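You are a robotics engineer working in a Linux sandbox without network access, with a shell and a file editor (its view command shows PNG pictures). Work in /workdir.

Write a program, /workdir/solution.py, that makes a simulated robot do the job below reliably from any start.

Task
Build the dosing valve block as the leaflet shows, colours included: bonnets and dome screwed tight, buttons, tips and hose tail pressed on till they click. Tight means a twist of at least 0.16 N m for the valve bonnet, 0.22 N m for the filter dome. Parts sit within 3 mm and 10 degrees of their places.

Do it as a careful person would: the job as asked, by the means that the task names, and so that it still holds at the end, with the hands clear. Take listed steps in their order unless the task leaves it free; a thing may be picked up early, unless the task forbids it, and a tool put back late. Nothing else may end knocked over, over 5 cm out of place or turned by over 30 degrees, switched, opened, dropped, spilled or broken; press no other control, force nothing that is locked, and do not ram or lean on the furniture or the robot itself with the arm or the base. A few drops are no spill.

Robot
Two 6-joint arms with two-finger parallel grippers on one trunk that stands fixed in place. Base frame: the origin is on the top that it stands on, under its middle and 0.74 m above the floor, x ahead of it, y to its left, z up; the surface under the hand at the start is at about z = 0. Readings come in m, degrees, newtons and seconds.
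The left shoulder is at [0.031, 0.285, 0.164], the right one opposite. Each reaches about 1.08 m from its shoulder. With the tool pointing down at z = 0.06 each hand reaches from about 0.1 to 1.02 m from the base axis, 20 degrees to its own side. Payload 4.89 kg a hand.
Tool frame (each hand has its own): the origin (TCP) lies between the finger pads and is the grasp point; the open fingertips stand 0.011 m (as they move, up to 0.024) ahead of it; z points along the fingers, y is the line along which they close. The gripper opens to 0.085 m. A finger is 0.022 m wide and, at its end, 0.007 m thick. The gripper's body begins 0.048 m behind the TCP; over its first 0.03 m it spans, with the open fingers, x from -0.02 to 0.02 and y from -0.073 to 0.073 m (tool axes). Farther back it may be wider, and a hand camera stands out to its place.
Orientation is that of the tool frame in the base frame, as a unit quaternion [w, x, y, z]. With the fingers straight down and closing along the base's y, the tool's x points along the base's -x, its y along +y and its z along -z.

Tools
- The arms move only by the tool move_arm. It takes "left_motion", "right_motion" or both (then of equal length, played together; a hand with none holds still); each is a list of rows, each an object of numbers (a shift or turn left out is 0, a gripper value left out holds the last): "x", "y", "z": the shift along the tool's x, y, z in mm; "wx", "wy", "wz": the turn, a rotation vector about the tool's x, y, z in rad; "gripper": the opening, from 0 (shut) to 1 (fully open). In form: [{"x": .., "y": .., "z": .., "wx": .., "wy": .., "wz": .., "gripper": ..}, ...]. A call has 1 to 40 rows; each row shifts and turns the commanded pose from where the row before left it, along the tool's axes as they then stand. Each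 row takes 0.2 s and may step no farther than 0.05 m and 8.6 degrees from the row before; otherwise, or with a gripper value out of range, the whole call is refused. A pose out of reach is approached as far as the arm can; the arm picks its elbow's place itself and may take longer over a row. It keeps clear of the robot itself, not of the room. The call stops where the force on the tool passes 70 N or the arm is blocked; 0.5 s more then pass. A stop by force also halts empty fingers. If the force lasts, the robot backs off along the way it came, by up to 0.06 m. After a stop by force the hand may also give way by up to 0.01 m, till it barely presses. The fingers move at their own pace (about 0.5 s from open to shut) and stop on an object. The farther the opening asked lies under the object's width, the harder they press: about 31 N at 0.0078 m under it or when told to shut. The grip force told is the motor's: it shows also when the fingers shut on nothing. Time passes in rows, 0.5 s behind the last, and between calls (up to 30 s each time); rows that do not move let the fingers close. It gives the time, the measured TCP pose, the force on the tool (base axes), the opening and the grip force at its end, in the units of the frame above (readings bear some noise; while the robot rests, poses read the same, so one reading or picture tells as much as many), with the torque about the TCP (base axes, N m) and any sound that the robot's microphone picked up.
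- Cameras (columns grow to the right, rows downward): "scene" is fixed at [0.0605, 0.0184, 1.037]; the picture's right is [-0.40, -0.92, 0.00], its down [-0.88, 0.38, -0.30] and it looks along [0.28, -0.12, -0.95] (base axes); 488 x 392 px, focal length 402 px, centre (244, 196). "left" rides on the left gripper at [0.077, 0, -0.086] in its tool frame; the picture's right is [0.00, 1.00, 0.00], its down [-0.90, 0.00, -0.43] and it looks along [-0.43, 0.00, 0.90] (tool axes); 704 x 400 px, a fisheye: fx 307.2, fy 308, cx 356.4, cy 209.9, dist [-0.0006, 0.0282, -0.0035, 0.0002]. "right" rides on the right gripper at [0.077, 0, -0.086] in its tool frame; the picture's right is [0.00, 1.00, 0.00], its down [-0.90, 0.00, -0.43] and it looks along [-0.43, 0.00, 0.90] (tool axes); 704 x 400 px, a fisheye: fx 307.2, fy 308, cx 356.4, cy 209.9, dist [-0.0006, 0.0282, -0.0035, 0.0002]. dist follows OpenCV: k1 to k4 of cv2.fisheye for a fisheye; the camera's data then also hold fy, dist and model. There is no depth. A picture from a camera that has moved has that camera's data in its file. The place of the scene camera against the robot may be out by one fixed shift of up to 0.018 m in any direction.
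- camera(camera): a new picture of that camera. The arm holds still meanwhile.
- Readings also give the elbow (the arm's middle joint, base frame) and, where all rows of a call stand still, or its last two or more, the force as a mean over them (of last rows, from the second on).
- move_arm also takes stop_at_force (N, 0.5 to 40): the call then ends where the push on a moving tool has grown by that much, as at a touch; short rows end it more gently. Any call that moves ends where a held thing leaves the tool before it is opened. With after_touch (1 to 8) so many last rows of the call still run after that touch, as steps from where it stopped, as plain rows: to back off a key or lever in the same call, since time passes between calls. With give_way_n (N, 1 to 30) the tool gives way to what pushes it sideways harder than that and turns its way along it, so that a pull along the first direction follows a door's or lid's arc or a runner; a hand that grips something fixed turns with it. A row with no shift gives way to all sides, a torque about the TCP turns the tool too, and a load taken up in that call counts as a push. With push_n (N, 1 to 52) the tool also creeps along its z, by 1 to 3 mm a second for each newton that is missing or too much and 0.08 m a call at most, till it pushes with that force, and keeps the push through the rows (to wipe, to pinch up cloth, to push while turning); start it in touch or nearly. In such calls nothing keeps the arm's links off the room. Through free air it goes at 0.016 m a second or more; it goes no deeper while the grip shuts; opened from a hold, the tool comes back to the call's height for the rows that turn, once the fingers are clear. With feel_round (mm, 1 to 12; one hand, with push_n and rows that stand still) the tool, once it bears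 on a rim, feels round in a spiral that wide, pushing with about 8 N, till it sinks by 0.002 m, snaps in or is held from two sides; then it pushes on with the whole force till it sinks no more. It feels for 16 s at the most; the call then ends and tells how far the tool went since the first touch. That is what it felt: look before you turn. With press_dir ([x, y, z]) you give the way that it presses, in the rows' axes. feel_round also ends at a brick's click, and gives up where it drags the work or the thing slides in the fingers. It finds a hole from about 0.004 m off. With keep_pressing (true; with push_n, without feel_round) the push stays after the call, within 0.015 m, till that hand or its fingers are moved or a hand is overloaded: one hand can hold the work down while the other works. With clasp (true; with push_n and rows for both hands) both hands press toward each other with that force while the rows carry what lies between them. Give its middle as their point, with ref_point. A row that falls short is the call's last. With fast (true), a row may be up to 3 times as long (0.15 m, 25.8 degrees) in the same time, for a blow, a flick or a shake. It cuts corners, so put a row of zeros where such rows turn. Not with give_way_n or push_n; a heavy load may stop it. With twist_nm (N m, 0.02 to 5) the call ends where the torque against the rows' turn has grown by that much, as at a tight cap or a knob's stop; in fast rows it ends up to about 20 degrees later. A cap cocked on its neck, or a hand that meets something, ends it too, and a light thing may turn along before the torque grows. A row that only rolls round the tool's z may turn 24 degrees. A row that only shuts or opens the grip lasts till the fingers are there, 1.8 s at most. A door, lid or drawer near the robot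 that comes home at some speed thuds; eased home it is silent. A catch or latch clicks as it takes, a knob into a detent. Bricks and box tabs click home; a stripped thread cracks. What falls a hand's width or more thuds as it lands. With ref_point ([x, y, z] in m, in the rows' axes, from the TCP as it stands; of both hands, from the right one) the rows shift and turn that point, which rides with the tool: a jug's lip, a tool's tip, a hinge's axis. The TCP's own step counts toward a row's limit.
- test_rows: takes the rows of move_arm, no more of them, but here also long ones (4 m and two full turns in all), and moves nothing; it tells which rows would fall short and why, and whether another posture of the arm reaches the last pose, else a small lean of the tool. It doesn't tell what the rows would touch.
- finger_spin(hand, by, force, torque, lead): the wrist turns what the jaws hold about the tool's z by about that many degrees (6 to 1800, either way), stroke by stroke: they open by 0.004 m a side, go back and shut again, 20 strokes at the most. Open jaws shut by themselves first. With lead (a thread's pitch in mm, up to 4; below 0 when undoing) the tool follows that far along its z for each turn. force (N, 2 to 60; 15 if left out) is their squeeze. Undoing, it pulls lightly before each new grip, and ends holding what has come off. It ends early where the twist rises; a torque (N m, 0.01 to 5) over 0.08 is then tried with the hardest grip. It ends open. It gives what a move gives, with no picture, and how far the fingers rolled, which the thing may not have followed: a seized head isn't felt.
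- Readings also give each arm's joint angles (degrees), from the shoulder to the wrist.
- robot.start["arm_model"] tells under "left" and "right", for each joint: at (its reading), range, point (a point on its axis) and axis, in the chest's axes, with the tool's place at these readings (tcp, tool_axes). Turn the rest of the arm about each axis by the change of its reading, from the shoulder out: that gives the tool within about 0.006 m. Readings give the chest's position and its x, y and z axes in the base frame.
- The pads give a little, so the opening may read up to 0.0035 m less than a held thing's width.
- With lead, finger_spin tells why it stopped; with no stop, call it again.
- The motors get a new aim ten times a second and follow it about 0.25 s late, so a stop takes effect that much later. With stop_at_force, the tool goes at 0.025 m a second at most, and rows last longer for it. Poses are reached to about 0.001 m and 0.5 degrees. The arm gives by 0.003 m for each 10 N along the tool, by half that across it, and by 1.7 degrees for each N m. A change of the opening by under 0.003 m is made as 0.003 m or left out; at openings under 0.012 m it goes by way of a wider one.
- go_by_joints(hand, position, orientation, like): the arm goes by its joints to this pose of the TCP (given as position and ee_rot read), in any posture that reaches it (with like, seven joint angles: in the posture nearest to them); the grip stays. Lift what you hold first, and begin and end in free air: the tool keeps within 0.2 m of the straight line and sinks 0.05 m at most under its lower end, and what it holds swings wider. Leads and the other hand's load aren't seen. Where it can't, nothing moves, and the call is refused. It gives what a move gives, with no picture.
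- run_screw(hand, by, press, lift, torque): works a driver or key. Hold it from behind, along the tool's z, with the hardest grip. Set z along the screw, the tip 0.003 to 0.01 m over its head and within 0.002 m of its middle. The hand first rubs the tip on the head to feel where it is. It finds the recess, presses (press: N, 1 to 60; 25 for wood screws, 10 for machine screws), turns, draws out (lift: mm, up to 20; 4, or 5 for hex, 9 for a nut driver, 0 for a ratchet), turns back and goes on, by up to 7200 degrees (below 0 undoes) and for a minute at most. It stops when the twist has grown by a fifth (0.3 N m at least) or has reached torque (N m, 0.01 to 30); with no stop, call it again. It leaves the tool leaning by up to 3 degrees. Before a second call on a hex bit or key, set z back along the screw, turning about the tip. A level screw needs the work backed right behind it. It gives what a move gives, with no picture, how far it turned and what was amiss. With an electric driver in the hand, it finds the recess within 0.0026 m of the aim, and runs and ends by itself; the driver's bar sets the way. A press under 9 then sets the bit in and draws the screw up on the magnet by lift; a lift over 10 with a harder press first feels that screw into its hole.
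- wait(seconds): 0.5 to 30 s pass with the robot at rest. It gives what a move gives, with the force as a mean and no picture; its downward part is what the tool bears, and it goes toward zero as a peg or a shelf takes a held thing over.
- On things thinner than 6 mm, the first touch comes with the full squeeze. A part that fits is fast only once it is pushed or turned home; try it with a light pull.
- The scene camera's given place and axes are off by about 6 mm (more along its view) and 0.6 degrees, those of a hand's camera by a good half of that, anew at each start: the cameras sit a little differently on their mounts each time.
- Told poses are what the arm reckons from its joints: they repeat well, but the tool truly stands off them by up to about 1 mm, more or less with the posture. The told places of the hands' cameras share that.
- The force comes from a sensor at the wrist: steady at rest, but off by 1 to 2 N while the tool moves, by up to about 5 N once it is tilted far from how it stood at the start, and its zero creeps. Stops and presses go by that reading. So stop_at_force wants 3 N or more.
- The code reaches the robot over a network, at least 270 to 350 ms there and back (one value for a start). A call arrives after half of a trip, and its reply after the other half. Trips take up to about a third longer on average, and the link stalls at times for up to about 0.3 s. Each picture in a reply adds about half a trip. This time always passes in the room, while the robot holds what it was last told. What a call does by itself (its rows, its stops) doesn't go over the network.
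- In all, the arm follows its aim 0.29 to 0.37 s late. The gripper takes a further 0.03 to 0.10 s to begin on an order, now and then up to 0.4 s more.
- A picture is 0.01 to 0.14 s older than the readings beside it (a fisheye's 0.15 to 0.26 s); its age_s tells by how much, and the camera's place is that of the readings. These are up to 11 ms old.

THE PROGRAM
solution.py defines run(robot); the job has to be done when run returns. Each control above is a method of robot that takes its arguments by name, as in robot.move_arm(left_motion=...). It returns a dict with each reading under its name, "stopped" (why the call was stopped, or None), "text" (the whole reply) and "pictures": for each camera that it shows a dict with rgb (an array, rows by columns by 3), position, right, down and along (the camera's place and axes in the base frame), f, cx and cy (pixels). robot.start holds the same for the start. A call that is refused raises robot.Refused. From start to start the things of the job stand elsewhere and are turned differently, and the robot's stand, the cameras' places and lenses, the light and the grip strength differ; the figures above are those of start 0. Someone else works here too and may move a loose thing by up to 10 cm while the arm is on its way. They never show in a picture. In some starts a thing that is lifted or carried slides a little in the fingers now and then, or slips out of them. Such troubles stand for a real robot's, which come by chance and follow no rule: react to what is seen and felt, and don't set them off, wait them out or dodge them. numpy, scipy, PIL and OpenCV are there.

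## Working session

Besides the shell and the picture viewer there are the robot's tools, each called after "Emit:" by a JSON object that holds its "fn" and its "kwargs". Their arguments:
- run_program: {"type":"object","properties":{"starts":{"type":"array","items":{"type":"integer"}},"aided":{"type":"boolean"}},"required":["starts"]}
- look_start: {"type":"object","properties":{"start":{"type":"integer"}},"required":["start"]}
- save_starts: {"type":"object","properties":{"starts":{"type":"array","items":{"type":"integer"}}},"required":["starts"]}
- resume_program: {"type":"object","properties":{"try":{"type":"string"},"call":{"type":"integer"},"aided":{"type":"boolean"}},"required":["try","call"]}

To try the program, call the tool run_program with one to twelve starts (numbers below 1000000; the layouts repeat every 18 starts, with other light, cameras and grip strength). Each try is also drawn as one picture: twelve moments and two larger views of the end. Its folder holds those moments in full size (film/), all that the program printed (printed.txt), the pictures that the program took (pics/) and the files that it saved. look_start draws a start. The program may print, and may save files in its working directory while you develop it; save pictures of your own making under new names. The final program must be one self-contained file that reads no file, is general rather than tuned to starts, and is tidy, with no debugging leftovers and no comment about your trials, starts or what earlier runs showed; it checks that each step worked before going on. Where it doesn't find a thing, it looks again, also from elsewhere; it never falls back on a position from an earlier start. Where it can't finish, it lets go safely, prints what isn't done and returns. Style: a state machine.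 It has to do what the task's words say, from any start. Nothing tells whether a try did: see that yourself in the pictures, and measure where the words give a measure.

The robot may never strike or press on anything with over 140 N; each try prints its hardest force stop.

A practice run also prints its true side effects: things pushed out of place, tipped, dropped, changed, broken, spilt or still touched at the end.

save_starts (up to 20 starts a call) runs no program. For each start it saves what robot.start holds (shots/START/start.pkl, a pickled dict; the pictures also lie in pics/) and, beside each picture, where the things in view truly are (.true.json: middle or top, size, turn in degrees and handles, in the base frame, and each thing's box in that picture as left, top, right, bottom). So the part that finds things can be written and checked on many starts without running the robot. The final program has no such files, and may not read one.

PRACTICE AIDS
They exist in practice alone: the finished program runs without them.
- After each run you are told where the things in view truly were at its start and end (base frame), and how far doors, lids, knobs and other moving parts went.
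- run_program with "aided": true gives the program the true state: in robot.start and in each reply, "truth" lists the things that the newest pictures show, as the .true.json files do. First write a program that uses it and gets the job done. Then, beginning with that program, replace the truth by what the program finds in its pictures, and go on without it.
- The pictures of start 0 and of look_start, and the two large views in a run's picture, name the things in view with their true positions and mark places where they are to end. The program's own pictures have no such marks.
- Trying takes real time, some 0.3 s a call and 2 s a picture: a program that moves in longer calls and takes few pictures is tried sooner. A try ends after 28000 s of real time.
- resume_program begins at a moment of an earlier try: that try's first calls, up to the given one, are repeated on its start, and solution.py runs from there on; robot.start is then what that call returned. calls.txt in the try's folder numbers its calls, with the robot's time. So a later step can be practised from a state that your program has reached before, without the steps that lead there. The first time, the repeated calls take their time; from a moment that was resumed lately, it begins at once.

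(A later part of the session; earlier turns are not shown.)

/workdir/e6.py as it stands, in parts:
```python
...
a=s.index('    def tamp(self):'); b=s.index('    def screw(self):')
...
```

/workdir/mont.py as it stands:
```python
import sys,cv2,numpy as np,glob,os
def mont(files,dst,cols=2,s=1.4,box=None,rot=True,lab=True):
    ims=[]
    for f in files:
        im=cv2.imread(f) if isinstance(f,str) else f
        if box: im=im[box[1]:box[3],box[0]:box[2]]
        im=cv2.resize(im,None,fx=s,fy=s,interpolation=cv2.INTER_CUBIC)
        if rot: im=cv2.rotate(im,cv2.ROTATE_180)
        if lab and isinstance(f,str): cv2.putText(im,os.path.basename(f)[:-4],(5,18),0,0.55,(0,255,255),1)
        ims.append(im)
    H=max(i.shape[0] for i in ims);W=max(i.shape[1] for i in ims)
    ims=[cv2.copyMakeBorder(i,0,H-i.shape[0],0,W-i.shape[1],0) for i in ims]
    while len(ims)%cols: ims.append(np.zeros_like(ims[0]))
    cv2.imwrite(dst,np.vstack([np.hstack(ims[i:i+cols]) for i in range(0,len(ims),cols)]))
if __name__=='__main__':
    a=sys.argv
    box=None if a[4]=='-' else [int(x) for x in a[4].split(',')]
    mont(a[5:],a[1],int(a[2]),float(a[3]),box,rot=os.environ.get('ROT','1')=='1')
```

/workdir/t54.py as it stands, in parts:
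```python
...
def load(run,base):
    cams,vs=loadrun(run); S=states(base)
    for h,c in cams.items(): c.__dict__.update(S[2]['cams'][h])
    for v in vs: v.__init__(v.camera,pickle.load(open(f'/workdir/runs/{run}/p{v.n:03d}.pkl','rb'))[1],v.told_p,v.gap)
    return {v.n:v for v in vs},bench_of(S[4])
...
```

Emit:
{"fn": "run_program", "kwargs": {"starts": [130,131,132,133,134,135,136,137,138,139,140,141]}}

```text
start 130: the program ran to its end; ended at 1401 s after 580 calls; force stops 0; side effects: none; picture: runs/032_start130/film.png
truly, at the start (base frame, m): valve seat middle [0.305, 0.215, 0.016], turned -90.0 degrees; blue valve stem middle [0.355, 0.226, 0.045], turned 158.0 degrees; valve spring middle [0.463, 0.27, 0.019], turned -105.0 degrees; white nozzle middle [0.426, 0.229, 0.027], turned 38.0 degrees; valve seat middle [0.135, -0.209, 0.007], turned 128.0 degrees; red valve stem middle [0.465, -0.205, 0.045], turned -90.0 degrees; valve spring middle [0.465, -0.275, 0.019], turned -90.0 degrees; black nozzle middle [0.385, -0.205, 0.027], turned -90.0 degrees; inlet filter middle [0.168, -0.042, 0.021], turned 160.0 degrees; bowl gasket middle [0.255, -0.065, 0.019], turned -90.0 degrees; valve bonnet middle [0.553, 0.309, 0.02], turned 13.0 degrees; blue valve button middle [0.275, 0.305, 0.017], turned -90.0 degrees; yellow metering tip middle [0.255, 0.145, 0.026], turned -90.0 degrees; valve bonnet middle [0.365, -0.295, 0.035], turned -90.0 degrees; red valve button middle [0.275, -0.295, 0.017], turned -90.0 degrees; purple metering tip middle [0.223, -0.208, 0.016], turned -118.0 degrees
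truly, at the end (base frame, m): blue valve stem middle [0.423, 0.005, 0.079], turned 158.0 degrees; white nozzle middle [0.372, 0.005, 0.044], turned 38.0 degrees; black nozzle middle [0.372, -0.085, 0.044], turned -88.0 degrees; inlet filter middle [0.424, 0.095, 0.074], turned 160.0 degrees; bowl gasket middle [0.424, 0.095, 0.045], turned -15.0 degrees; valve bonnet middle [0.424, -0.085, 0.071], turned -42.0 degrees; blue valve button middle [0.423, 0.005, 0.114], turned -90.0 degrees; yellow metering tip middle [0.372, 0.005, 0.066], turned -90.0 degrees; valve bonnet middle [0.424, 0.005, 0.071], turned -95.0 degrees; red valve button middle [0.423, -0.085, 0.114], turned -89.0 degrees; purple metering tip middle [0.372, -0.085, 0.066], turned 171.0 degrees; filter dome middle [0.423, 0.095, 0.076], turned -96.0 degrees; hose tail middle [0.371, 0.095, 0.054], turned -90.0 degrees; orange team shirt middle [0.404, -0.557, 0.05], its own corners (two of the hem, then the upper outer ends) [[0.486, -0.578, 0.002], [0.452, -0.562, 0.001], [0.502, -0.465, 0.011], [0.47, -0.513, 0.001]], the middle of its top edge [0.387, -0.572, 0.1], 12% lying open; table football ball middle [0.385, 0.455, 0.022], turned 90.0 degrees

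start 131: the program ran to its end; ended at 1459 s after 601 calls; force stops 0; side effects: none; picture: runs/032_start131/film.png
truly, at the start (base frame, m): valve seat middle [0.305, 0.115, 0.016], turned -90.0 degrees; blue valve stem middle [0.491, -0.075, 0.045], turned 40.0 degrees; valve spring middle [0.497, 0.083, 0.019], turned -153.0 degrees; white nozzle middle [0.419, 0.206, 0.027], turned 165.0 degrees; valve seat middle [0.196, -0.22, 0.016], turned 63.0 degrees; red valve stem middle [0.465, -0.305, 0.045], turned -90.0 degrees; valve spring middle [0.465, -0.375, 0.019], turned -90.0 degrees; black nozzle middle [0.385, -0.305, 0.027], turned -90.0 degrees; inlet filter middle [0.321, -0.235, 0.03], turned -167.0 degrees; bowl gasket middle [0.255, -0.165, 0.019], turned -90.0 degrees; valve bonnet middle [0.553, 0.174, 0.02], turned -123.0 degrees; blue valve button middle [0.275, 0.205, 0.017], turned -90.0 degrees; yellow metering tip middle [0.255, 0.045, 0.026], turned -90.0 degrees; valve bonnet middle [0.365, -0.395, 0.035], turned -90.0 degrees; red valve button middle [0.275, -0.395, 0.017], turned -90.0 degrees; purple metering tip middle [0.179, -0.138, 0.007], turned 138.0 degrees
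truly, at the end (base frame, m): blue valve stem middle [0.425, -0.095, 0.079], turned 39.0 degrees; white nozzle middle [0.373, -0.095, 0.044], turned 164.0 degrees; black nozzle middle [0.373, -0.185, 0.044], turned -90.0 degrees; inlet filter middle [0.425, -0.005, 0.074], turned -166.0 degrees; bowl gasket middle [0.425, -0.004, 0.045], turned -14.0 degrees; valve bonnet middle [0.425, -0.185, 0.071], turned 60.0 degrees; blue valve button middle [0.425, -0.095, 0.114], turned -90.0 degrees; yellow metering tip middle [0.373, -0.095, 0.066], turned -89.0 degrees; valve bonnet middle [0.425, -0.095, 0.071], turned -82.0 degrees; red valve button middle [0.425, -0.185, 0.114], turned -90.0 degrees; purple metering tip middle [0.373, -0.185, 0.066], turned -97.0 degrees; filter dome middle [0.424, -0.005, 0.076], turned -99.0 degrees; hose tail middle [0.372, -0.005, 0.054], turned -90.0 degrees; orange team shirt middle [0.404, -0.657, 0.05], its own corners (two of the hem, then the upper outer ends) [[0.486, -0.678, 0.002], [0.452, -0.662, 0.001], [0.502, -0.565, 0.011], [0.47, -0.613, 0.001]], the middle of its top edge [0.387, -0.672, 0.1], 12% lying open; table football ball middle [0.385, 0.355, 0.022], turned 90.0 degrees

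start 132: the program ran to its end; ended at 1535 s after 634 calls; force stops 0; side effects: none; picture: runs/032_start132/film.png
truly, at the start (base frame, m): valve seat middle [0.305, 0.115, 0.016], turned -90.0 degrees; blue valve stem middle [0.425, 0.205, 0.045], turned -175.0 degrees; valve spring middle [0.355, 0.148, 0.019], turned 92.0 degrees; white nozzle middle [0.487, 0.145, 0.027], turned -90.0 degrees; valve seat middle [0.188, -0.317, 0.012], turned -170.0 degrees; red valve stem middle [0.465, -0.305, 0.045], turned -90.0 degrees; valve spring middle [0.465, -0.375, 0.019], turned -90.0 degrees; black nozzle middle [0.385, -0.305, 0.027], turned -90.0 degrees; inlet filter middle [0.319, -0.264, 0.03], turned -73.0 degrees; bowl gasket middle [0.255, -0.165, 0.019], turned -90.0 degrees; valve bonnet middle [0.442, 0.097, 0.029], turned -51.0 degrees; blue valve button middle [0.275, 0.205, 0.017], turned -90.0 degrees; yellow metering tip middle [0.255, 0.045, 0.026], turned -90.0 degrees; valve bonnet middle [0.365, -0.395, 0.035], turned -90.0 degrees; red valve button middle [0.275, -0.395, 0.017], turned -90.0 degrees; purple metering tip middle [0.169, -0.264, 0.007], turned 21.0 degrees
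truly, at the end (base frame, m): blue valve stem middle [0.425, -0.095, 0.079], turned -175.0 degrees; white nozzle middle [0.373, -0.095, 0.044], turned -90.0 degrees; black nozzle middle [0.372, -0.185, 0.044], turned -89.0 degrees; inlet filter middle [0.424, -0.005, 0.074], turned -74.0 degrees; bowl gasket middle [0.424, -0.005, 0.045], turned -58.0 degrees; valve bonnet middle [0.425, -0.185, 0.071], turned 57.0 degrees; blue valve button middle [0.425, -0.095, 0.114], turned -90.0 degrees; yellow metering tip middle [0.373, -0.095, 0.066], turned -90.0 degrees; valve bonnet middle [0.424, -0.095, 0.071], turned -95.0 degrees; red valve button middle [0.424, -0.185, 0.114], turned -101.0 degrees; purple metering tip middle [0.372, -0.185, 0.066], turned -180.0 degrees; filter dome middle [0.424, -0.005, 0.076], turned -99.0 degrees; hose tail middle [0.372, -0.005, 0.054], turned -89.0 degrees; orange team shirt middle [0.404, -0.657, 0.05], its own corners (two of the hem, then the upper outer ends) [[0.486, -0.678, 0.002], [0.452, -0.662, 0.001], [0.502, -0.565, 0.011], [0.47, -0.613, 0.001]], the middle of its top edge [0.387, -0.672, 0.1], 12% lying open; table football ball middle [0.385, 0.355, 0.022], turned 90.0 degrees

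start 133: the program ran to its end; ended at 535 s after 265 calls; force stops 3, the hardest at 120 N; side effects: none; picture: runs/032_start133/film.png
truly, at the start (base frame, m): valve seat middle [0.255, 0.115, 0.016], turned -90.0 degrees; blue valve stem middle [0.444, -0.094, 0.045], turned -158.0 degrees; valve spring middle [0.427, 0.132, 0.019], turned -105.0 degrees; white nozzle middle [0.311, 0.147, 0.027], turned 21.0 degrees; valve seat middle [0.276, -0.277, 0.016], turned -179.0 degrees; red valve stem middle [0.415, -0.305, 0.045], turned -90.0 degrees; valve spring middle [0.415, -0.375, 0.019], turned -90.0 degrees; black nozzle middle [0.335, -0.305, 0.027], turned -90.0 degrees; inlet filter middle [0.151, -0.163, 0.03], turned 172.0 degrees; bowl gasket middle [0.205, -0.165, 0.019], turned -90.0 degrees; valve bonnet middle [0.498, 0.149, 0.019], turned -64.0 degrees; blue valve button middle [0.225, 0.205, 0.017], turned -90.0 degrees; yellow metering tip middle [0.205, 0.045, 0.026], turned -90.0 degrees; valve bonnet middle [0.315, -0.395, 0.035], turned -90.0 degrees; red valve button middle [0.225, -0.395, 0.017], turned -90.0 degrees; purple metering tip middle [0.131, -0.119, 0.007], turned -158.0 degrees
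truly, at the end (base frame, m): valve seat middle [0.375, -0.185, 0.06], turned -90.0 degrees; valve spring middle [0.427, 0.132, 0.019], turned -105.0 degrees; white nozzle middle [0.311, 0.147, 0.027], turned 21.0 degrees; valve seat middle [0.375, -0.095, 0.06], turned -179.0 degrees; red valve stem middle [0.415, -0.305, 0.045], turned -91.0 degrees; valve spring middle [0.414, -0.375, 0.019], turned -90.0 degrees; black nozzle middle [0.334, -0.305, 0.027], turned -90.0 degrees; inlet filter middle [0.375, -0.005, 0.074], turned 172.0 degrees; bowl gasket middle [0.374, -0.006, 0.048], turned -15.0 degrees; valve bonnet middle [0.498, 0.15, 0.019], turned -66.0 degrees; blue valve button middle [0.225, 0.205, 0.017], turned -90.0 degrees; yellow metering tip middle [0.205, 0.045, 0.026], turned -90.0 degrees; valve bonnet middle [0.314, -0.395, 0.035], turned -90.0 degrees; red valve button middle [0.224, -0.395, 0.017], turned -90.0 degrees; purple metering tip middle [0.131, -0.119, 0.007], turned -158.0 degrees; filter dome middle [0.385, 0.255, 0.037], turned -90.0 degrees
Not done: blue stem (middle), red stem (right), spring (middle), spring (right), dome (left), bonnet (middle), bonnet (right), blue button (middle), red button (right), white nozzle (middle), black nozzle (right), hose tail (left), yellow tip (middle), purple tip (right)

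start 134: the program ran to its end; ended at 1403 s after 558 calls; force stops 0; side effects: none; picture: runs/032_start134/film.png
truly, at the start (base frame, m): valve seat middle [0.255, 0.215, 0.016], turned -90.0 degrees; blue valve stem middle [0.361, 0.198, 0.045], turned 32.0 degrees; valve spring middle [0.316, 0.262, 0.019], turned -109.0 degrees; white nozzle middle [0.32, 0.188, 0.027], turned -16.0 degrees; valve seat middle [0.266, 0.009, 0.016], turned -16.0 degrees; red valve stem middle [0.415, -0.205, 0.045], turned -90.0 degrees; valve spring middle [0.415, -0.275, 0.019], turned -90.0 degrees; black nozzle middle [0.335, -0.205, 0.027], turned -90.0 degrees; inlet filter middle [0.266, -0.09, 0.03], turned 26.0 degrees; bowl gasket middle [0.205, -0.065, 0.019], turned -90.0 degrees; valve bonnet middle [0.456, 0.244, 0.028], turned -63.0 degrees; blue valve button middle [0.225, 0.305, 0.017], turned -90.0 degrees; yellow metering tip middle [0.205, 0.145, 0.026], turned -90.0 degrees; valve bonnet middle [0.315, -0.295, 0.035], turned -90.0 degrees; red valve button middle [0.225, -0.295, 0.017], turned -90.0 degrees; purple metering tip middle [0.128, -0.037, 0.007], turned -13.0 degrees
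truly, at the end (base frame, m): blue valve stem middle [0.375, 0.005, 0.079], turned 33.0 degrees; white nozzle middle [0.322, 0.005, 0.044], turned -17.0 degrees; red valve stem middle [0.374, -0.085, 0.079], turned -90.0 degrees; black nozzle middle [0.323, -0.085, 0.044], turned -95.0 degrees; inlet filter middle [0.375, 0.095, 0.074], turned 27.0 degrees; bowl gasket middle [0.374, 0.095, 0.045], turned -165.0 degrees; valve bonnet middle [0.375, -0.085, 0.071], turned -71.0 degrees; blue valve button middle [0.375, 0.005, 0.114], turned -75.0 degrees; yellow metering tip middle [0.322, 0.005, 0.066], turned -90.0 degrees; valve bonnet middle [0.375, 0.005, 0.071], turned -80.0 degrees; red valve button middle [0.374, -0.085, 0.114], turned -90.0 degrees; purple metering tip middle [0.323, -0.085, 0.066], turned 153.0 degrees; filter dome middle [0.375, 0.095, 0.076], turned -99.0 degrees; hose tail middle [0.323, 0.095, 0.054], turned -90.0 degrees; orange team shirt middle [0.354, -0.557, 0.05], its own corners (two of the hem, then the upper outer ends) [[0.436, -0.578, 0.002], [0.402, -0.562, 0.001], [0.452, -0.465, 0.011], [0.42, -0.513, 0.001]], the middle of its top edge [0.337, -0.572, 0.1], 12% lying open; table football ball middle [0.335, 0.455, 0.022], turned 90.0 degrees

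start 135: the program ran to its end; ended at 1573 s after 672 calls; force stops 0; side effects: none; picture: runs/032_start135/film.png
truly, at the start (base frame, m): valve seat middle [0.305, 0.115, 0.016], turned -90.0 degrees; blue valve stem middle [0.497, -0.194, 0.045], turned -14.0 degrees; valve spring middle [0.422, 0.093, 0.019], turned 51.0 degrees; white nozzle middle [0.547, 0.18, 0.011], turned -72.0 degrees; valve seat middle [0.213, -0.098, 0.016], turned -53.0 degrees; red valve stem middle [0.465, -0.305, 0.045], turned -90.0 degrees; valve spring middle [0.465, -0.375, 0.019], turned -90.0 degrees; black nozzle middle [0.385, -0.305, 0.027], turned -90.0 degrees; inlet filter middle [0.243, -0.3, 0.03], turned -85.0 degrees; bowl gasket middle [0.255, -0.165, 0.019], turned -90.0 degrees; valve bonnet middle [0.406, 0.156, 0.029], turned -69.0 degrees; blue valve button middle [0.275, 0.205, 0.017], turned -90.0 degrees; yellow metering tip middle [0.255, 0.045, 0.026], turned -90.0 degrees; valve bonnet middle [0.365, -0.395, 0.035], turned -90.0 degrees; red valve button middle [0.275, -0.395, 0.017], turned -90.0 degrees; purple metering tip middle [0.161, -0.209, 0.007], turned -137.0 degrees
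truly, at the end (base frame, m): blue valve stem middle [0.425, -0.095, 0.079], turned -15.0 degrees; white nozzle middle [0.373, -0.095, 0.044], turned -63.0 degrees; black nozzle middle [0.373, -0.185, 0.044], turned -92.0 degrees; inlet filter middle [0.425, -0.005, 0.074], turned -116.0 degrees; bowl gasket middle [0.424, -0.005, 0.045], turned -15.0 degrees; valve bonnet middle [0.424, -0.185, 0.071], turned -2.0 degrees; blue valve button middle [0.425, -0.095, 0.114], turned -90.0 degrees; yellow metering tip middle [0.373, -0.095, 0.066], turned -67.0 degrees; valve bonnet middle [0.425, -0.095, 0.071], turned -82.0 degrees; red valve button middle [0.424, -0.185, 0.114], turned -90.0 degrees; purple metering tip middle [0.373, -0.185, 0.066], turned -168.0 degrees; filter dome middle [0.425, -0.005, 0.076], turned -99.0 degrees; hose tail middle [0.373, -0.005, 0.054], turned -90.0 degrees; orange team shirt middle [0.404, -0.657, 0.05], its own corners (two of the hem, then the upper outer ends) [[0.486, -0.678, 0.002], [0.452, -0.662, 0.001], [0.502, -0.565, 0.011], [0.47, -0.613, 0.001]], the middle of its top edge [0.387, -0.672, 0.1], 12% lying open; table football ball middle [0.385, 0.355, 0.022], turned 90.0 degrees

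start 136: the program ran to its end; ended at 1419 s after 564 calls; force stops 0; side effects: none; picture: runs/032_start136/film.png
truly, at the start (base frame, m): valve seat middle [0.305, 0.215, 0.016], turned -90.0 degrees; blue valve stem middle [0.492, 0.086, 0.045], turned -128.0 degrees; valve spring middle [0.372, 0.196, 0.019], turned -159.0 degrees; white nozzle middle [0.555, 0.3, 0.018], turned 137.0 degrees; valve seat middle [0.124, -0.217, 0.007], turned -159.0 degrees; red valve stem middle [0.465, -0.205, 0.045], turned -90.0 degrees; valve spring middle [0.465, -0.275, 0.019], turned -90.0 degrees; black nozzle middle [0.385, -0.205, 0.027], turned -90.0 degrees; inlet filter middle [0.245, -0.239, 0.03], turned 87.0 degrees; bowl gasket middle [0.255, -0.065, 0.019], turned -90.0 degrees; valve bonnet middle [0.402, 0.276, 0.029], turned -124.0 degrees; blue valve button middle [0.275, 0.305, 0.017], turned -90.0 degrees; yellow metering tip middle [0.255, 0.145, 0.026], turned -90.0 degrees; valve bonnet middle [0.365, -0.295, 0.035], turned -90.0 degrees; red valve button middle [0.275, -0.295, 0.017], turned -90.0 degrees; purple metering tip middle [0.232, -0.172, 0.016], turned 110.0 degrees
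truly, at the end (base frame, m): white nozzle middle [0.373, 0.005, 0.044], turned 136.0 degrees; black nozzle middle [0.373, -0.085, 0.044], turned -90.0 degrees; inlet filter middle [0.425, 0.095, 0.074], turned 87.0 degrees; bowl gasket middle [0.424, 0.096, 0.045], turned -14.0 degrees; valve bonnet middle [0.424, -0.085, 0.071], turned -4.0 degrees; blue valve button middle [0.424, 0.005, 0.114], turned -90.0 degrees; yellow metering tip middle [0.373, 0.005, 0.066], turned -89.0 degrees; valve bonnet middle [0.424, 0.005, 0.071], turned -83.0 degrees; red valve button middle [0.424, -0.084, 0.114], turned -90.0 degrees; purple metering tip middle [0.373, -0.084, 0.066], turned -170.0 degrees; filter dome middle [0.424, 0.095, 0.076], turned -100.0 degrees; hose tail middle [0.372, 0.095, 0.054], turned -90.0 degrees; orange team shirt middle [0.404, -0.557, 0.05], its own corners (two of the hem, then the upper outer ends) [[0.486, -0.578, 0.002], [0.452, -0.562, 0.001], [0.502, -0.465, 0.011], [0.47, -0.513, 0.001]], the middle of its top edge [0.387, -0.572, 0.1], 12% lying open; table football ball middle [0.385, 0.455, 0.022], turned 90.0 degrees

start 137: the program ran to its end; ended at 1435 s after 604 calls; force stops 0; side effects: none; picture: runs/032_start137/film.png
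truly, at the start (base frame, m): valve seat middle [0.305, 0.115, 0.016], turned -90.0 degrees; blue valve stem middle [0.415, 0.084, 0.045], turned -55.0 degrees; valve spring middle [0.489, 0.135, 0.019], turned 37.0 degrees; white nozzle middle [0.542, 0.199, 0.018], turned -31.0 degrees; valve seat middle [0.276, -0.342, 0.016], turned -36.0 degrees; red valve stem middle [0.465, -0.305, 0.045], turned -90.0 degrees; valve spring middle [0.465, -0.375, 0.019], turned -90.0 degrees; black nozzle middle [0.385, -0.305, 0.027], turned -90.0 degrees; inlet filter middle [0.173, -0.166, 0.01], turned 91.0 degrees; bowl gasket middle [0.255, -0.165, 0.019], turned -90.0 degrees; valve bonnet middle [0.381, 0.147, 0.029], turned 1.0 degrees; blue valve button middle [0.275, 0.205, 0.017], turned -90.0 degrees; yellow metering tip middle [0.255, 0.045, 0.026], turned -90.0 degrees; valve bonnet middle [0.365, -0.395, 0.035], turned -90.0 degrees; red valve button middle [0.275, -0.395, 0.017], turned -90.0 degrees; purple metering tip middle [0.185, -0.22, 0.008], turned 166.0 degrees
truly, at the end (base frame, m): blue valve stem middle [0.425, -0.095, 0.079], turned -56.0 degrees; white nozzle middle [0.373, -0.095, 0.044], turned -28.0 degrees; black nozzle middle [0.373, -0.186, 0.044], turned -82.0 degrees; inlet filter middle [0.424, -0.006, 0.074], turned 101.0 degrees; bowl gasket middle [0.424, -0.004, 0.045], turned -15.0 degrees; valve bonnet middle [0.425, -0.185, 0.071], turned 116.0 degrees; blue valve button middle [0.425, -0.095, 0.114], turned -90.0 degrees; yellow metering tip middle [0.373, -0.095, 0.066], turned -89.0 degrees; valve bonnet middle [0.425, -0.095, 0.071], turned -83.0 degrees; red valve button middle [0.425, -0.185, 0.114], turned -90.0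 degrees; purple metering tip middle [0.373, -0.186, 0.066], turned -79.0 degrees; filter dome middle [0.424, -0.005, 0.076], turned -99.0 degrees; hose tail middle [0.372, -0.005, 0.054], turned -90.0 degrees; orange team shirt middle [0.404, -0.657, 0.05], its own corners (two of the hem, then the upper outer ends) [[0.486, -0.678, 0.002], [0.452, -0.662, 0.001], [0.502, -0.565, 0.011], [0.47, -0.613, 0.001]], the middle of its top edge [0.387, -0.672, 0.1], 12% lying open; table football ball middle [0.385, 0.355, 0.022], turned 90.0 degrees

start 138: the program ran to its end; ended at 1428 s after 605 calls; force stops 0; side effects: none; picture: runs/032_start138/film.png
truly, at the start (base frame, m): valve seat middle [0.305, 0.115, 0.016], turned -90.0 degrees; blue valve stem middle [0.534, 0.135, 0.036], turned 159.0 degrees; valve spring middle [0.477, 0.132, 0.019], turned 64.0 degrees; white nozzle middle [0.361, 0.115, 0.027], turned 139.0 degrees; valve seat middle [0.199, -0.315, 0.016], turned 96.0 degrees; red valve stem middle [0.465, -0.305, 0.045], turned -90.0 degrees; valve spring middle [0.465, -0.375, 0.019], turned -90.0 degrees; black nozzle middle [0.385, -0.305, 0.027], turned -90.0 degrees; inlet filter middle [0.33, -0.275, 0.03], turned -58.0 degrees; bowl gasket middle [0.255, -0.165, 0.019], turned -90.0 degrees; valve bonnet middle [0.539, 0.199, 0.02], turned 50.0 degrees; blue valve button middle [0.275, 0.205, 0.017], turned -90.0 degrees; yellow metering tip middle [0.255, 0.045, 0.026], turned -90.0 degrees; valve bonnet middle [0.365, -0.395, 0.035], turned -90.0 degrees; red valve button middle [0.275, -0.395, 0.017], turned -90.0 degrees; purple metering tip middle [0.21, -0.281, 0.016], turned 167.0 degrees
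truly, at the end (base frame, m): blue valve stem middle [0.425, -0.095, 0.079], turned 160.0 degrees; white nozzle middle [0.373, -0.095, 0.044], turned 139.0 degrees; black nozzle middle [0.373, -0.185, 0.044], turned -90.0 degrees; inlet filter middle [0.425, -0.005, 0.074], turned -57.0 degrees; bowl gasket middle [0.425, -0.005, 0.045], turned -15.0 degrees; valve bonnet middle [0.425, -0.185, 0.071], turned -147.0 degrees; blue valve button middle [0.425, -0.095, 0.114], turned -90.0 degrees; yellow metering tip middle [0.373, -0.095, 0.066], turned -90.0 degrees; valve bonnet middle [0.424, -0.095, 0.071], turned -82.0 degrees; red valve button middle [0.424, -0.185, 0.114], turned -90.0 degrees; purple metering tip middle [0.373, -0.185, 0.066], turned -135.0 degrees; filter dome middle [0.424, -0.005, 0.076], turned -99.0 degrees; hose tail middle [0.372, -0.005, 0.054], turned -90.0 degrees; orange team shirt middle [0.404, -0.657, 0.05], its own corners (two of the hem, then the upper outer ends) [[0.486, -0.678, 0.002], [0.452, -0.662, 0.001], [0.502, -0.565, 0.011], [0.47, -0.613, 0.001]], the middle of its top edge [0.387, -0.672, 0.1], 12% lying open; table football ball middle [0.385, 0.355, 0.022], turned 90.0 degrees

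start 139: the program ran to its end; ended at 1362 s after 566 calls; force stops 0; side effects: none; picture: runs/032_start139/film.png
truly, at the start (base frame, m): valve seat middle [0.255, 0.115, 0.016], turned -90.0 degrees; blue valve stem middle [0.442, -0.076, 0.045], turned 150.0 degrees; valve spring middle [0.436, 0.197, 0.019], turned 61.0 degrees; white nozzle middle [0.31, 0.092, 0.027], turned 144.0 degrees; valve seat middle [0.278, -0.336, 0.016], turned -155.0 degrees; red valve stem middle [0.415, -0.305, 0.045], turned -90.0 degrees; valve spring middle [0.415, -0.375, 0.019], turned -90.0 degrees; black nozzle middle [0.335, -0.305, 0.027], turned -90.0 degrees; inlet filter middle [0.268, -0.083, 0.03], turned 158.0 degrees; bowl gasket middle [0.205, -0.165, 0.019], turned -90.0 degrees; valve bonnet middle [0.34, 0.178, 0.029], turned 35.0 degrees; blue valve button middle [0.225, 0.205, 0.017], turned -90.0 degrees; yellow metering tip middle [0.205, 0.045, 0.026], turned -90.0 degrees; valve bonnet middle [0.315, -0.395, 0.035], turned -90.0 degrees; red valve button middle [0.225, -0.395, 0.017], turned -90.0 degrees; filter dome middle [0.385, 0.255, 0.037], turned -90.0 degrees
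truly, at the end (base frame, m): blue valve stem middle [0.374, -0.095, 0.079], turned 150.0 degrees; white nozzle middle [0.323, -0.095, 0.044], turned 143.0 degrees; black nozzle middle [0.323, -0.185, 0.044], turned -89.0 degrees; inlet filter middle [0.374, -0.005, 0.074], turned 158.0 degrees; bowl gasket middle [0.374, -0.005, 0.045], turned -14.0 degrees; valve bonnet middle [0.374, -0.185, 0.071], turned -75.0 degrees; blue valve button middle [0.374, -0.095, 0.114], turned -90.0 degrees; yellow metering tip middle [0.323, -0.095, 0.066], turned -90.0 degrees; valve bonnet middle [0.374, -0.095, 0.071], turned -81.0 degrees; red valve button middle [0.374, -0.185, 0.114], turned -90.0 degrees; purple metering tip middle [0.323, -0.185, 0.066], turned 173.0 degrees; filter dome middle [0.374, -0.005, 0.076], turned -99.0 degrees; hose tail middle [0.322, -0.005, 0.054], turned -90.0 degrees; orange team shirt middle [0.354, -0.657, 0.05], its own corners (two of the hem, then the upper outer ends) [[0.436, -0.678, 0.002], [0.402, -0.662, 0.001], [0.452, -0.565, 0.011], [0.42, -0.613, 0.001]], the middle of its top edge [0.337, -0.672, 0.1], 12% lying open; table football ball middle [0.335, 0.355, 0.022], turned 90.0 degrees

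start 140: the program ran to its end; ended at 1668 s after 699 calls; force stops 0; side effects: none; picture: runs/032_start140/film.png
truly, at the start (base frame, m): valve seat middle [0.305, 0.115, 0.016], turned -90.0 degrees; blue valve stem middle [0.529, 0.151, 0.036], turned 79.0 degrees; valve spring middle [0.368, 0.126, 0.019], turned -114.0 degrees; white nozzle middle [0.537, 0.193, 0.018], turned -99.0 degrees; valve seat middle [0.25, -0.103, 0.016], turned 55.0 degrees; red valve stem middle [0.465, -0.305, 0.045], turned -90.0 degrees; valve spring middle [0.465, -0.375, 0.019], turned -90.0 degrees; black nozzle middle [0.385, -0.305, 0.027], turned -90.0 degrees; inlet filter middle [0.152, -0.201, 0.021], turned 78.0 degrees; bowl gasket middle [0.255, -0.165, 0.019], turned -90.0 degrees; valve bonnet middle [0.428, 0.106, 0.028], turned -37.0 degrees; blue valve button middle [0.275, 0.205, 0.017], turned -90.0 degrees; yellow metering tip middle [0.255, 0.045, 0.026], turned -90.0 degrees; valve bonnet middle [0.365, -0.395, 0.035], turned -90.0 degrees; red valve button middle [0.275, -0.395, 0.017], turned -90.0 degrees; purple metering tip middle [0.183, -0.267, 0.007], turned -65.0 degrees
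truly, at the end (base frame, m): blue valve stem middle [0.424, -0.095, 0.079], turned 79.0 degrees; white nozzle middle [0.373, -0.095, 0.044], turned -99.0 degrees; black nozzle middle [0.372, -0.186, 0.044], turned -95.0 degrees; inlet filter middle [0.425, -0.005, 0.074], turned 78.0 degrees; bowl gasket middle [0.424, -0.004, 0.045], turned -18.0 degrees; valve bonnet middle [0.425, -0.185, 0.071], turned 34.0 degrees; blue valve button middle [0.424, -0.095, 0.114], turned -90.0 degrees; yellow metering tip middle [0.373, -0.095, 0.066], turned -90.0 degrees; valve bonnet middle [0.424, -0.095, 0.071], turned -82.0 degrees; red valve button middle [0.424, -0.185, 0.114], turned -90.0 degrees; purple metering tip middle [0.372, -0.186, 0.066], turned 122.0 degrees; filter dome middle [0.424, -0.005, 0.076], turned -100.0 degrees; hose tail middle [0.372, -0.005, 0.054], turned -90.0 degrees; orange team shirt middle [0.404, -0.657, 0.05], its own corners (two of the hem, then the upper outer ends) [[0.486, -0.678, 0.002], [0.452, -0.662, 0.001], [0.502, -0.565, 0.011], [0.47, -0.613, 0.001]], the middle of its top edge [0.387, -0.672, 0.1], 12% lying open; table football ball middle [0.385, 0.355, 0.022], turned 90.0 degrees

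start 141: the program ran to its end; ended at 1370 s after 594 calls; force stops 0; side effects: none; picture: runs/032_start141/film.png
truly, at the start (base frame, m): valve seat middle [0.305, 0.115, 0.016], turned -90.0 degrees; blue valve stem middle [0.537, 0.16, 0.036], turned -4.0 degrees; valve spring middle [0.45, 0.109, 0.019], turned 56.0 degrees; white nozzle middle [0.49, 0.185, 0.027], turned 27.0 degrees; valve seat middle [0.08, -0.264, 0.007], turned 151.0 degrees; red valve stem middle [0.465, -0.305, 0.045], turned -90.0 degrees; valve spring middle [0.465, -0.375, 0.019], turned -90.0 degrees; black nozzle middle [0.385, -0.305, 0.027], turned -90.0 degrees; inlet filter middle [0.203, -0.092, 0.03], turned -127.0 degrees; bowl gasket middle [0.255, -0.165, 0.019], turned -90.0 degrees; valve bonnet middle [0.394, 0.153, 0.029], turned 48.0 degrees; blue valve button middle [0.275, 0.205, 0.017], turned -90.0 degrees; yellow metering tip middle [0.255, 0.045, 0.026], turned -90.0 degrees; valve bonnet middle [0.365, -0.395, 0.035], turned -90.0 degrees; red valve button middle [0.275, -0.395, 0.017], turned -90.0 degrees; purple metering tip middle [0.297, -0.334, 0.016], turned -38.0 degrees
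truly, at the end (base frame, m): blue valve stem middle [0.425, -0.095, 0.079], turned -4.0 degrees; white nozzle middle [0.373, -0.094, 0.044], turned 22.0 degrees; black nozzle middle [0.373, -0.184, 0.044], turned -82.0 degrees; inlet filter middle [0.425, -0.005, 0.074], turned -128.0 degrees; bowl gasket middle [0.424, -0.005, 0.045], turned -14.0 degrees; valve bonnet middle [0.425, -0.185, 0.071], turned 167.0 degrees; blue valve button middle [0.425, -0.095, 0.114], turned -106.0 degrees; yellow metering tip middle [0.373, -0.094, 0.066], turned -90.0 degrees; valve bonnet middle [0.425, -0.095, 0.071], turned -82.0 degrees; red valve button middle [0.425, -0.184, 0.114], turned -90.0 degrees; purple metering tip middle [0.373, -0.184, 0.066], turned -170.0 degrees; filter dome middle [0.425, -0.005, 0.076], turned -99.0 degrees; hose tail middle [0.373, -0.005, 0.054], turned -90.0 degrees; orange team shirt middle [0.404, -0.657, 0.05], its own corners (two of the hem, then the upper outer ends) [[0.486, -0.678, 0.002], [0.452, -0.662, 0.001], [0.502, -0.565, 0.011], [0.47, -0.613, 0.001]], the middle of its top edge [0.387, -0.672, 0.1], 12% lying open; table football ball middle [0.385, 0.355, 0.022], turned 90.0 degrees
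```

```bash
cd /workdir; ls runs/032_start133 runs/032_start133/film | head -40; cat runs/032_start133/printed.txt; tail -50 runs/032_start133/calls.txt | cut -c1-260
```

```text
runs/032_start133:
calls.txt
film
film.png
pics
printed.txt
solution.py

runs/032_start133/film:
00_0s.png
01_24s.png
02_40s.png
03_67s.png
04_94s.png
05_147s.png
06_174s.png
07_217s.png
08_275s.png
09_342s.png
10_424s.png
11_535s.png
Not done: blue stem (middle), red stem (right), spring (middle), spring (right), dome (left), bonnet (middle), bonnet (right), blue button (middle), red button (right), white nozzle (middle), black nozzle (right), hose tail (left), yellow tip (middle), purple tip (right)
216 417.7 s camera
217 418.3 s test_rows
218 420.7 s move_arm
219 421.0 s camera
220 421.5 s test_rows
221 424.1 s move_arm
222 424.4 s camera
223 424.9 s test_rows
224 427.5 s move_arm
225 427.8 s camera
226 458.2 s test_rows
227 460.6 s move_arm
228 460.9 s camera
229 461.4 s test_rows
230 463.9 s move_arm
231 464.3 s camera
232 464.9 s test_rows
233 467.4 s move_arm
234 467.7 s camera
235 468.2 s test_rows
236 470.6 s move_arm
237 470.9 s camera
238 471.4 s test_rows
239 473.9 s move_arm
240 474.2 s camera
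241 474.7 s test_rows
242 477.3 s move_arm
243 477.6 s camera
244 478.1 s test_rows
245 482.6 s move_arm
246 483.0 s test_rows
247 486.6 s move_arm
248 486.9 s camera
249 487.4 s test_rows
250 490.0 s move_arm
251 490.3 s camera
252 490.7 s test_rows
253 493.3 s move_arm
254 493.6 s camera
255 494.1 s test_rows
256 496.5 s move_arm
257 496.8 s camera
258 497.3 s test_rows
259 499.9 s move_arm
260 500.3 s camera
261 500.8 s test_rows
262 503.3 s move_arm
263 503.6 s camera
264 530.3 s test_rows
265 535.0 s move_arm
```

View /workdir/runs/032_start133/film.png

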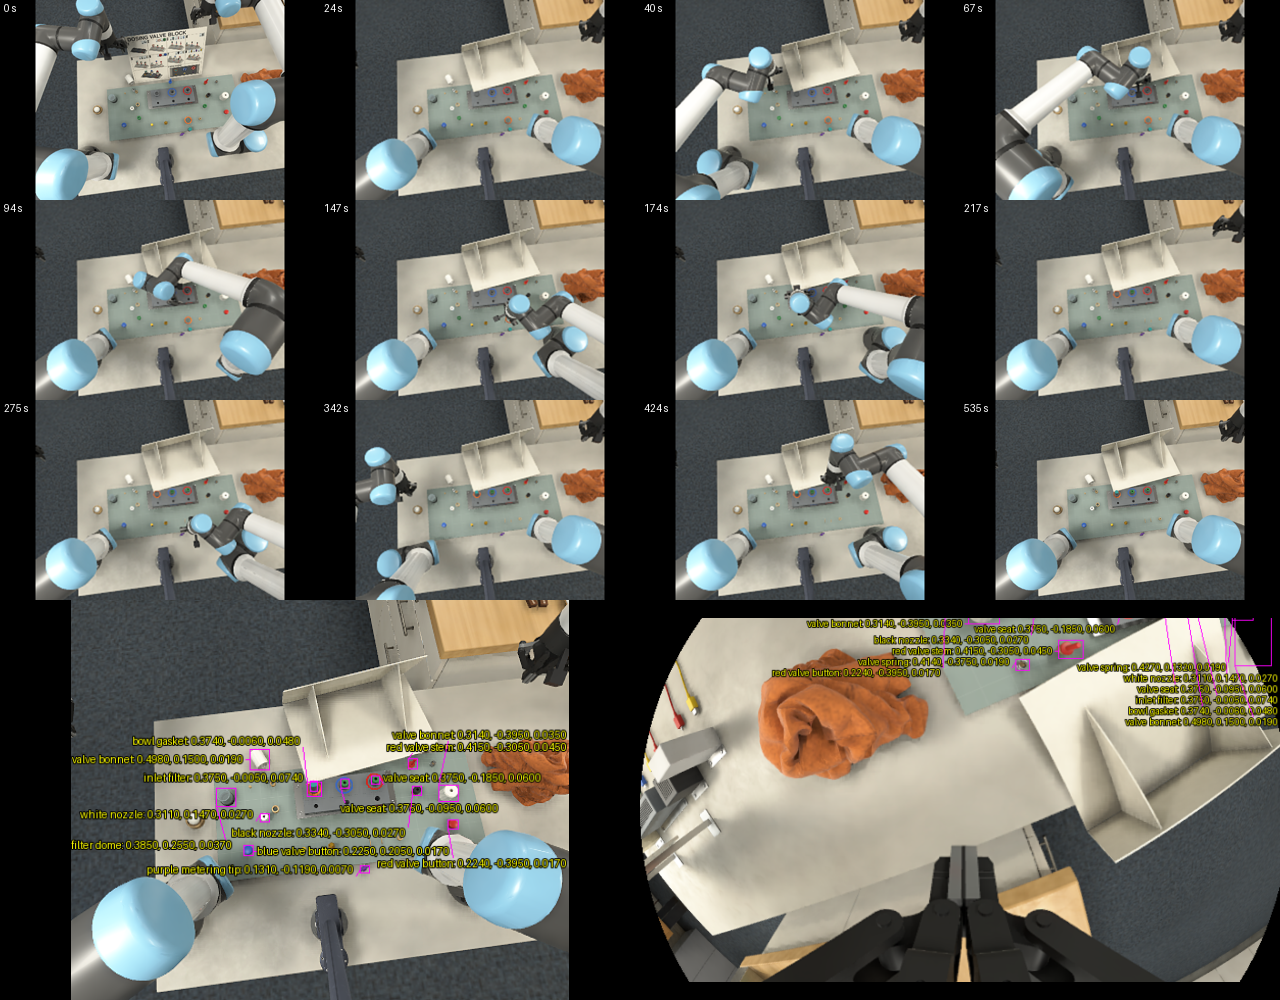

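```bash
cd /workdir; head -30 runs/032_start133/calls.txt | cut -c1-260; ls runs/032_start133/pics | head -20; cat runs/032_start133/pics/000_*.json | head -80
```

```text
1 2.8 s move_arm
2 5.0 s move_arm
3 6.8 s move_arm
4 8.6 s move_arm
5 10.0 s move_arm
6 12.8 s move_arm
7 13.2 s camera
8 15.4 s move_arm
9 15.7 s camera
10 17.9 s move_arm
11 18.2 s camera
12 22.4 s move_arm
13 24.4 s move_arm
14 27.0 s move_arm
15 27.3 s camera
16 29.4 s move_arm
17 29.8 s camera
18 31.9 s move_arm
19 32.3 s camera
20 34.8 s move_arm
21 35.1 s camera
22 37.3 s move_arm
23 37.6 s camera
24 39.8 s move_arm
25 40.1 s camera
26 42.9 s move_arm
27 44.6 s move_arm
28 46.4 s move_arm
29 46.7 s camera
30 48.8 s move_arm
000_left.json
000_left.png
000_right.json
000_right.png
000_scene.json
000_scene.png
009_right.json
009_right.png
011_right.json
011_right.png
014_right.json
014_right.png
019_left.json
019_left.png
022_left.json
022_left.png
024_left.json
024_left.png
027_left.json
027_left.png
{"position": [0.4549, 0.1759, 0.3819], "right": [-0.0005, 1.0, -0.0004], "down": [0.9028, 0.0006, 0.43], "along": [0.43, -0.0001, -0.9028], "f": 307.2, "cx": 356.4, "cy": 209.9, "fy": 308.0, "dist": [-0.0006, 0.0282, -0.0035, 0.0002], "model": "fisheye", "age_s": 0.192}{"position": [0.5751, -0.2811, 0.3673], "right": [0.0, 1.0, -0.0002], "down": [0.9026, 0.0001, 0.4304], "along": [0.4304, -0.0002, -0.9026], "f": 307.2, "cx": 356.4, "cy": 209.9, "fy": 308.0, "dist": [-0.0006, 0.0282, -0.0035, 0.0002], "model": "fisheye", "age_s": 0.163}{"position": [0.0729, -0.0041, 1.0321], "right": [-0.1271, -0.9919, 0.0], "down": [-0.9618, 0.1232, -0.2445], "along": [0.2426, -0.0311, -0.9696], "f": 345.0, "cx": 244.0, "cy": 196.0, "age_s": 0.018}
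```

View /workdir/runs/032_start133/film/00_0s.png

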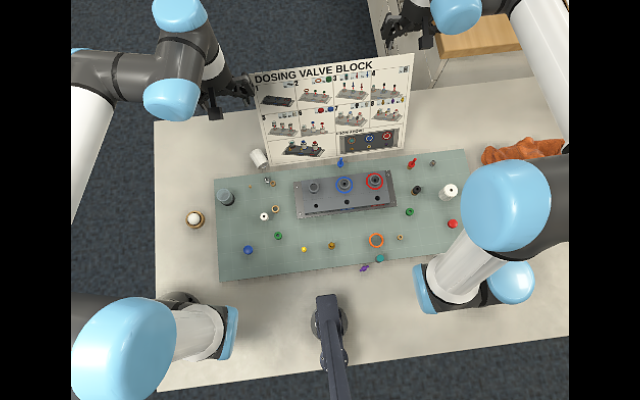

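Emit:
{"fn": "save_starts", "kwargs": {"starts": [133]}}

```text
shots/133: start.pkl, pics/000_scene.true.json, pics/000_right.true.json, pics/000_left.true.json
```

```bash
cd /workdir; python - <<'E'
import pickle,glob,json,numpy as np,os
rows={}
for f in glob.glob('shots/*/start.pkl'):
    s=pickle.load(open(f,'rb')); n=int(f.split('/')[1])
    rows[n]=(np.array(s['left_position']),np.array(s['right_position']),s['left_ee_rot'],s['right_ee_rot'])
for d in glob.glob('runs/*_start*'):
    n=int(d.split('start')[1])
    if n in rows or not os.path.exists(d+'/pics/000_left.json'): continue
    try:
        l=json.load(open(d+'/pics/000_left.json'));r=json.load(open(d+'/pics/000_right.json'))
    except Exception as e: continue
    if abs(l['along'][0]-0.43)>0.02: continue
    rows[n]=(np.array(l['position'])+[0.077,0,-0.086],np.array(r['position'])+[0.077,0,-0.086],None,None)
for n in sorted(rows):
    print(n,n%18,np.round(1000*rows[n][0]),np.round(1000*rows[n][1]),rows[n][2] or '',rows[n][3] or '')
E
```

```text
0 0 [531. 180. 299.] [ 544. -305.  336.] [0.0, 0.0, 1.0, 0.0] [0.0, 0.0, 1.0, 0.0]
1 1 [675. 413. 292.] [ 539. -157.  326.] [0.0, 0.0, 1.0, 0.0] [0.0, 0.0, 1.0, 0.0]
2 2 [652. 246. 269.] [ 536. -166.  334.] [0.0, 0.0, 1.0, 0.0] [0.0, 0.0, 1.0, 0.0]
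3 3 [536. 164. 339.] [ 558. -251.  340.] [0.001, 0.0, 1.0, 0.0] [0.0, 0.0, 1.0, 0.0]
4 4 [560. 462. 295.] [ 549. -116.  288.] [0.0, -0.001, 1.0, 0.0] [0.001, 0.001, 1.0, 0.0]
5 5 [592. 165. 327.] [ 478. -294.  339.] [-0.001, 0.0, 1.0, -0.001] [0.0, 0.0, 1.0, 0.0]
6 6 [551. 106. 260.] [ 548. -279.  297.] [0.0, 0.0, 1.0, 0.0] [0.0, 0.0, 1.0, 0.0]
7 7 [634. 272. 266.] [ 638. -357.  286.] [0.0, 0.0, 1.0, -0.001] [0.001, 0.0, 1.0, -0.002]
8 8 [450. 465. 295.] [474. -18. 352.] [0.0, -0.001, 1.0, -0.001] [0.0, 0.0, 1.0, 0.0]
9 9 [620. 166. 284.] [ 528. -190.  286.] [0.0, 0.0, 1.0, 0.0] [-0.001, -0.001, 1.0, -0.001]
10 10 [498. 258. 290.] [ 543. -138.  319.] [0.001, 0.0, 1.0, 0.0] [0.0, 0.0, 1.0, 0.0]
11 11 [615. 183. 303.] [ 507. -241.  360.] [0.0, 0.0, 1.0, 0.0] [0.001, 0.0, 1.0, 0.0]
12 12 [467.  88. 348.] [ 542. -358.  356.] [0.0, 0.0, 1.0, 0.0] [0.0, 0.001, 1.0, 0.0]
13 13 [618. 292. 292.] [ 605. -288.  360.] [0.0, 0.001, 1.0, -0.001] [0.0, 0.0, 1.0, 0.0]
14 14 [516. 220. 327.] [ 628. -206.  296.] [0.0, 0.0, 1.0, 0.0] [0.0, -0.001, 1.0, 0.0]
15 15 [565. 289. 368.] [ 514. -226.  368.] [0.0, -0.001, 1.0, 0.0] [0.001, 0.0, 1.0, 0.0]
16 16 [523. 205. 361.] [ 537. -275.  307.] [0.0, 0.0, 1.0, -0.001] [0.0, 0.0, 1.0, 0.0]
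17 17 [531. 344. 361.] [ 464. -102.  362.] [0.001, 0.0, 1.0, 0.0] [0.002, -0.002, 1.0, 0.0]
19 1 [552. 276. 351.] [ 542. -144.  288.]  
35 17 [550. 462. 305.] [556. -78. 293.]  
36 0 [600. 183. 294.] [ 519. -214.  307.]  
38 2 [527. 194. 364.] [ 592. -293.  261.]  
40 4 [631. 413. 343.] [ 548. -124.  356.]  
41 5 [513. 225. 360.] [ 658. -339.  306.]  
42 6 [542. 150. 331.] [ 628. -446.  264.]  
43 7 [682. 289. 259.] [ 650. -401.  332.]  
44 8 [520. 533. 352.] [558. -59. 296.]  
45 9 [542. 266. 367.] [ 528. -193.  329.]  
46 10 [564. 348. 313.] [553. -95. 295.]  
47 11 [550. 119. 355.] [ 566. -378.  329.]  
49 13 [541. 145. 322.] [ 607. -346.  282.]  
50 14 [642. 298. 259.] [ 586. -246.  322.]  
54 0 [563. 240. 329.] [ 480. -290.  368.]  
55 1 [619. 268. 323.] [ 519. -212.  313.]  
57 3 [544. 135. 279.] [ 612. -286.  358.]  
58 4 [536. 438. 278.] [559. -44. 321.]  
59 5 [539. 154. 289.] [ 477. -296.  364.]  
60 6 [555.  93. 292.] [ 497. -261.  308.]  
61 7 [526. 195. 352.] [ 615. -292.  347.]  
65 11 [544. 141. 289.] [ 572. -384.  347.]  
66 12 [552. 105. 264.] [ 636. -415.  289.]  
67 13 [611. 286. 278.] [ 614. -277.  308.]  
68 14 [511. 235. 337.] [ 538. -284.  309.]  
70 16 [536. 169. 360.] [ 513. -228.  315.]  
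71 17 [636. 428. 292.] [ 547. -125.  348.]  
72 0 [528. 184. 367.] [ 544. -319.  283.]  
73 1 [581. 375. 343.] [ 571. -223.  329.]  
74 2 [557. 257. 304.] [ 540. -154.  299.]  
75 3 [543. 143. 297.] [ 530. -329.  309.]  
81 9 [542. 144. 328.] [ 572. -204.  368.]  
85 13 [527. 190. 344.] [ 513. -231.  312.]  
103 13 [523. 207. 346.] [ 518. -217.  268.]  
104 14 [530. 179. 342.] [ 519. -216.  263.]  
112 4 [537. 402. 312.] [559. -50. 262.]  
113 5 [599. 184. 286.] [ 552. -321.  265.]  
115 7 [628. 258. 284.] [ 496. -256.  314.]  
116 8 [568. 488. 264.] [554. -82. 337.]  
118 10 [563. 380. 329.] [554. -88. 309.]  
119 11 [574. 192. 307.] [ 633. -403.  328.]  
120 12 [551. 104. 265.] [ 513. -306.  338.]  
121 13 [531. 180. 302.] [ 597. -366.  325.]  
122 14 [501. 253. 357.] [ 591. -297.  351.]  
123 15 [510. 237. 347.] [ 532. -179.  282.]  
130 4 [562. 484. 340.] [557. -74. 314.]  
131 5 [587. 251. 341.] [ 579. -350.  276.]  
132 6 [537. 166. 286.] [ 632. -408.  316.]  
133 7 [533. 176. 296.] [ 652. -281.  281.] [0.0, 0.0, 1.0, 0.0] [0.0, 0.0, 1.0, 0.0]
134 8 [440. 348. 366.] [557. -74. 321.]  
135 9 [539. 154. 268.] [ 491. -270.  340.]  
136 10 [542. 336. 276.] [ 582. -125.  293.]  
137 11 [466.  95. 359.] [ 530. -315.  337.]  
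138 12 [553. 105. 330.] [ 489. -275.  362.]  
139 13 [570. 169. 324.] [ 621. -311.  295.]  
140 14 [640. 343. 326.] [ 519. -213.  332.]  
141 15 [546. 250. 281.] [ 500. -252.  353.]  
```

```bash
cd /workdir; ls runs/032_start133/pics | grep png | tr '\n' ' '; cat pm.py
```

```text
000_left.png 000_right.png 000_scene.png 009_right.png 011_right.png 014_right.png 019_left.png 022_left.png 024_left.png 027_left.png 029_left.png 031_left.png 037_left.png 039_left.png 042_left.png 044_left.png 047_left.png 055_right.png 058_right.png 060_right.png 063_right.png 066_right.png 076_right.png 083_right.png 095_right.png 102_right.png 109_right.png 121_right.png 130_left.png 137_left.png 148_left.png 157_right.png 164_right.png 176_right.png 182_right.png 185_right.png 188_right.png 191_right.png 195_right.png 198_right.png 205_left.png 209_left.png 212_left.png 215_left.png 218_left.png 221_left.png 225_left.png 228_left.png 231_left.png 234_left.png 237_left.png 241_left.png 246_right.png 249_right.png 252_right.png 255_right.png 259_right.png 262_right.png 266_right.png 269_right.png 272_right.png 275_right.png 278_right.png 281_right.png 287_left.png 290_left.png 293_left.png 296_left.png 299_left.png 302_left.png import sys,pickle,cv2
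from mont import mont
def pm(run,ids,dst='v/a.png',cols=4,s=1.6,box=(256,130,456,330)):
    ims=[]
    for i in ids:
        rec=pickle.load(open(f'/workdir/runs/{run}/p{i:03d}.pkl','rb')); im=rec[1]['rgb'][...,::-1]
        if box: im=im[box[1]:box[3],box[0]:box[2]]
        im=cv2.rotate(cv2.resize(im,None,fx=s,fy=s,interpolation=cv2.INTER_CUBIC),cv2.ROTATE_180); cv2.putText(im,f'{i} {rec[3]}',(3,14),0,.45,(0,255,255),1); ims.append(im)
    mont(ims,dst,cols,1,rot=False)
if __name__=='__main__':
    a=sys.argv; kw={}
    if len(a)>3: kw['cols']=int(a[3]); kw['s']=float(a[4])
    if len(a)>5: kw['box']=None if a[5]=='-' else tuple(map(int,a[5].split(',')))
    pm(a[1],[int(i) for i in a[2].split(',')],**kw)
```

```bash
cd /workdir; python - <<'E'
import cv2,numpy as np
ims=[]
for n in ['095_right','109_right','164_right','176_right','182_right','185_right']:
    im=cv2.imread(f'runs/032_start133/pics/{n}.png')[20:380,130:580]
    im=cv2.rotate(im,cv2.ROTATE_180); cv2.putText(im,n,(3,14),0,.5,(0,255,255),1); ims.append(im)
cv2.imwrite('v/a.png',np.vstack([np.hstack(ims[:3]),np.hstack(ims[3:])]))
E
```

```text
(no output)
```

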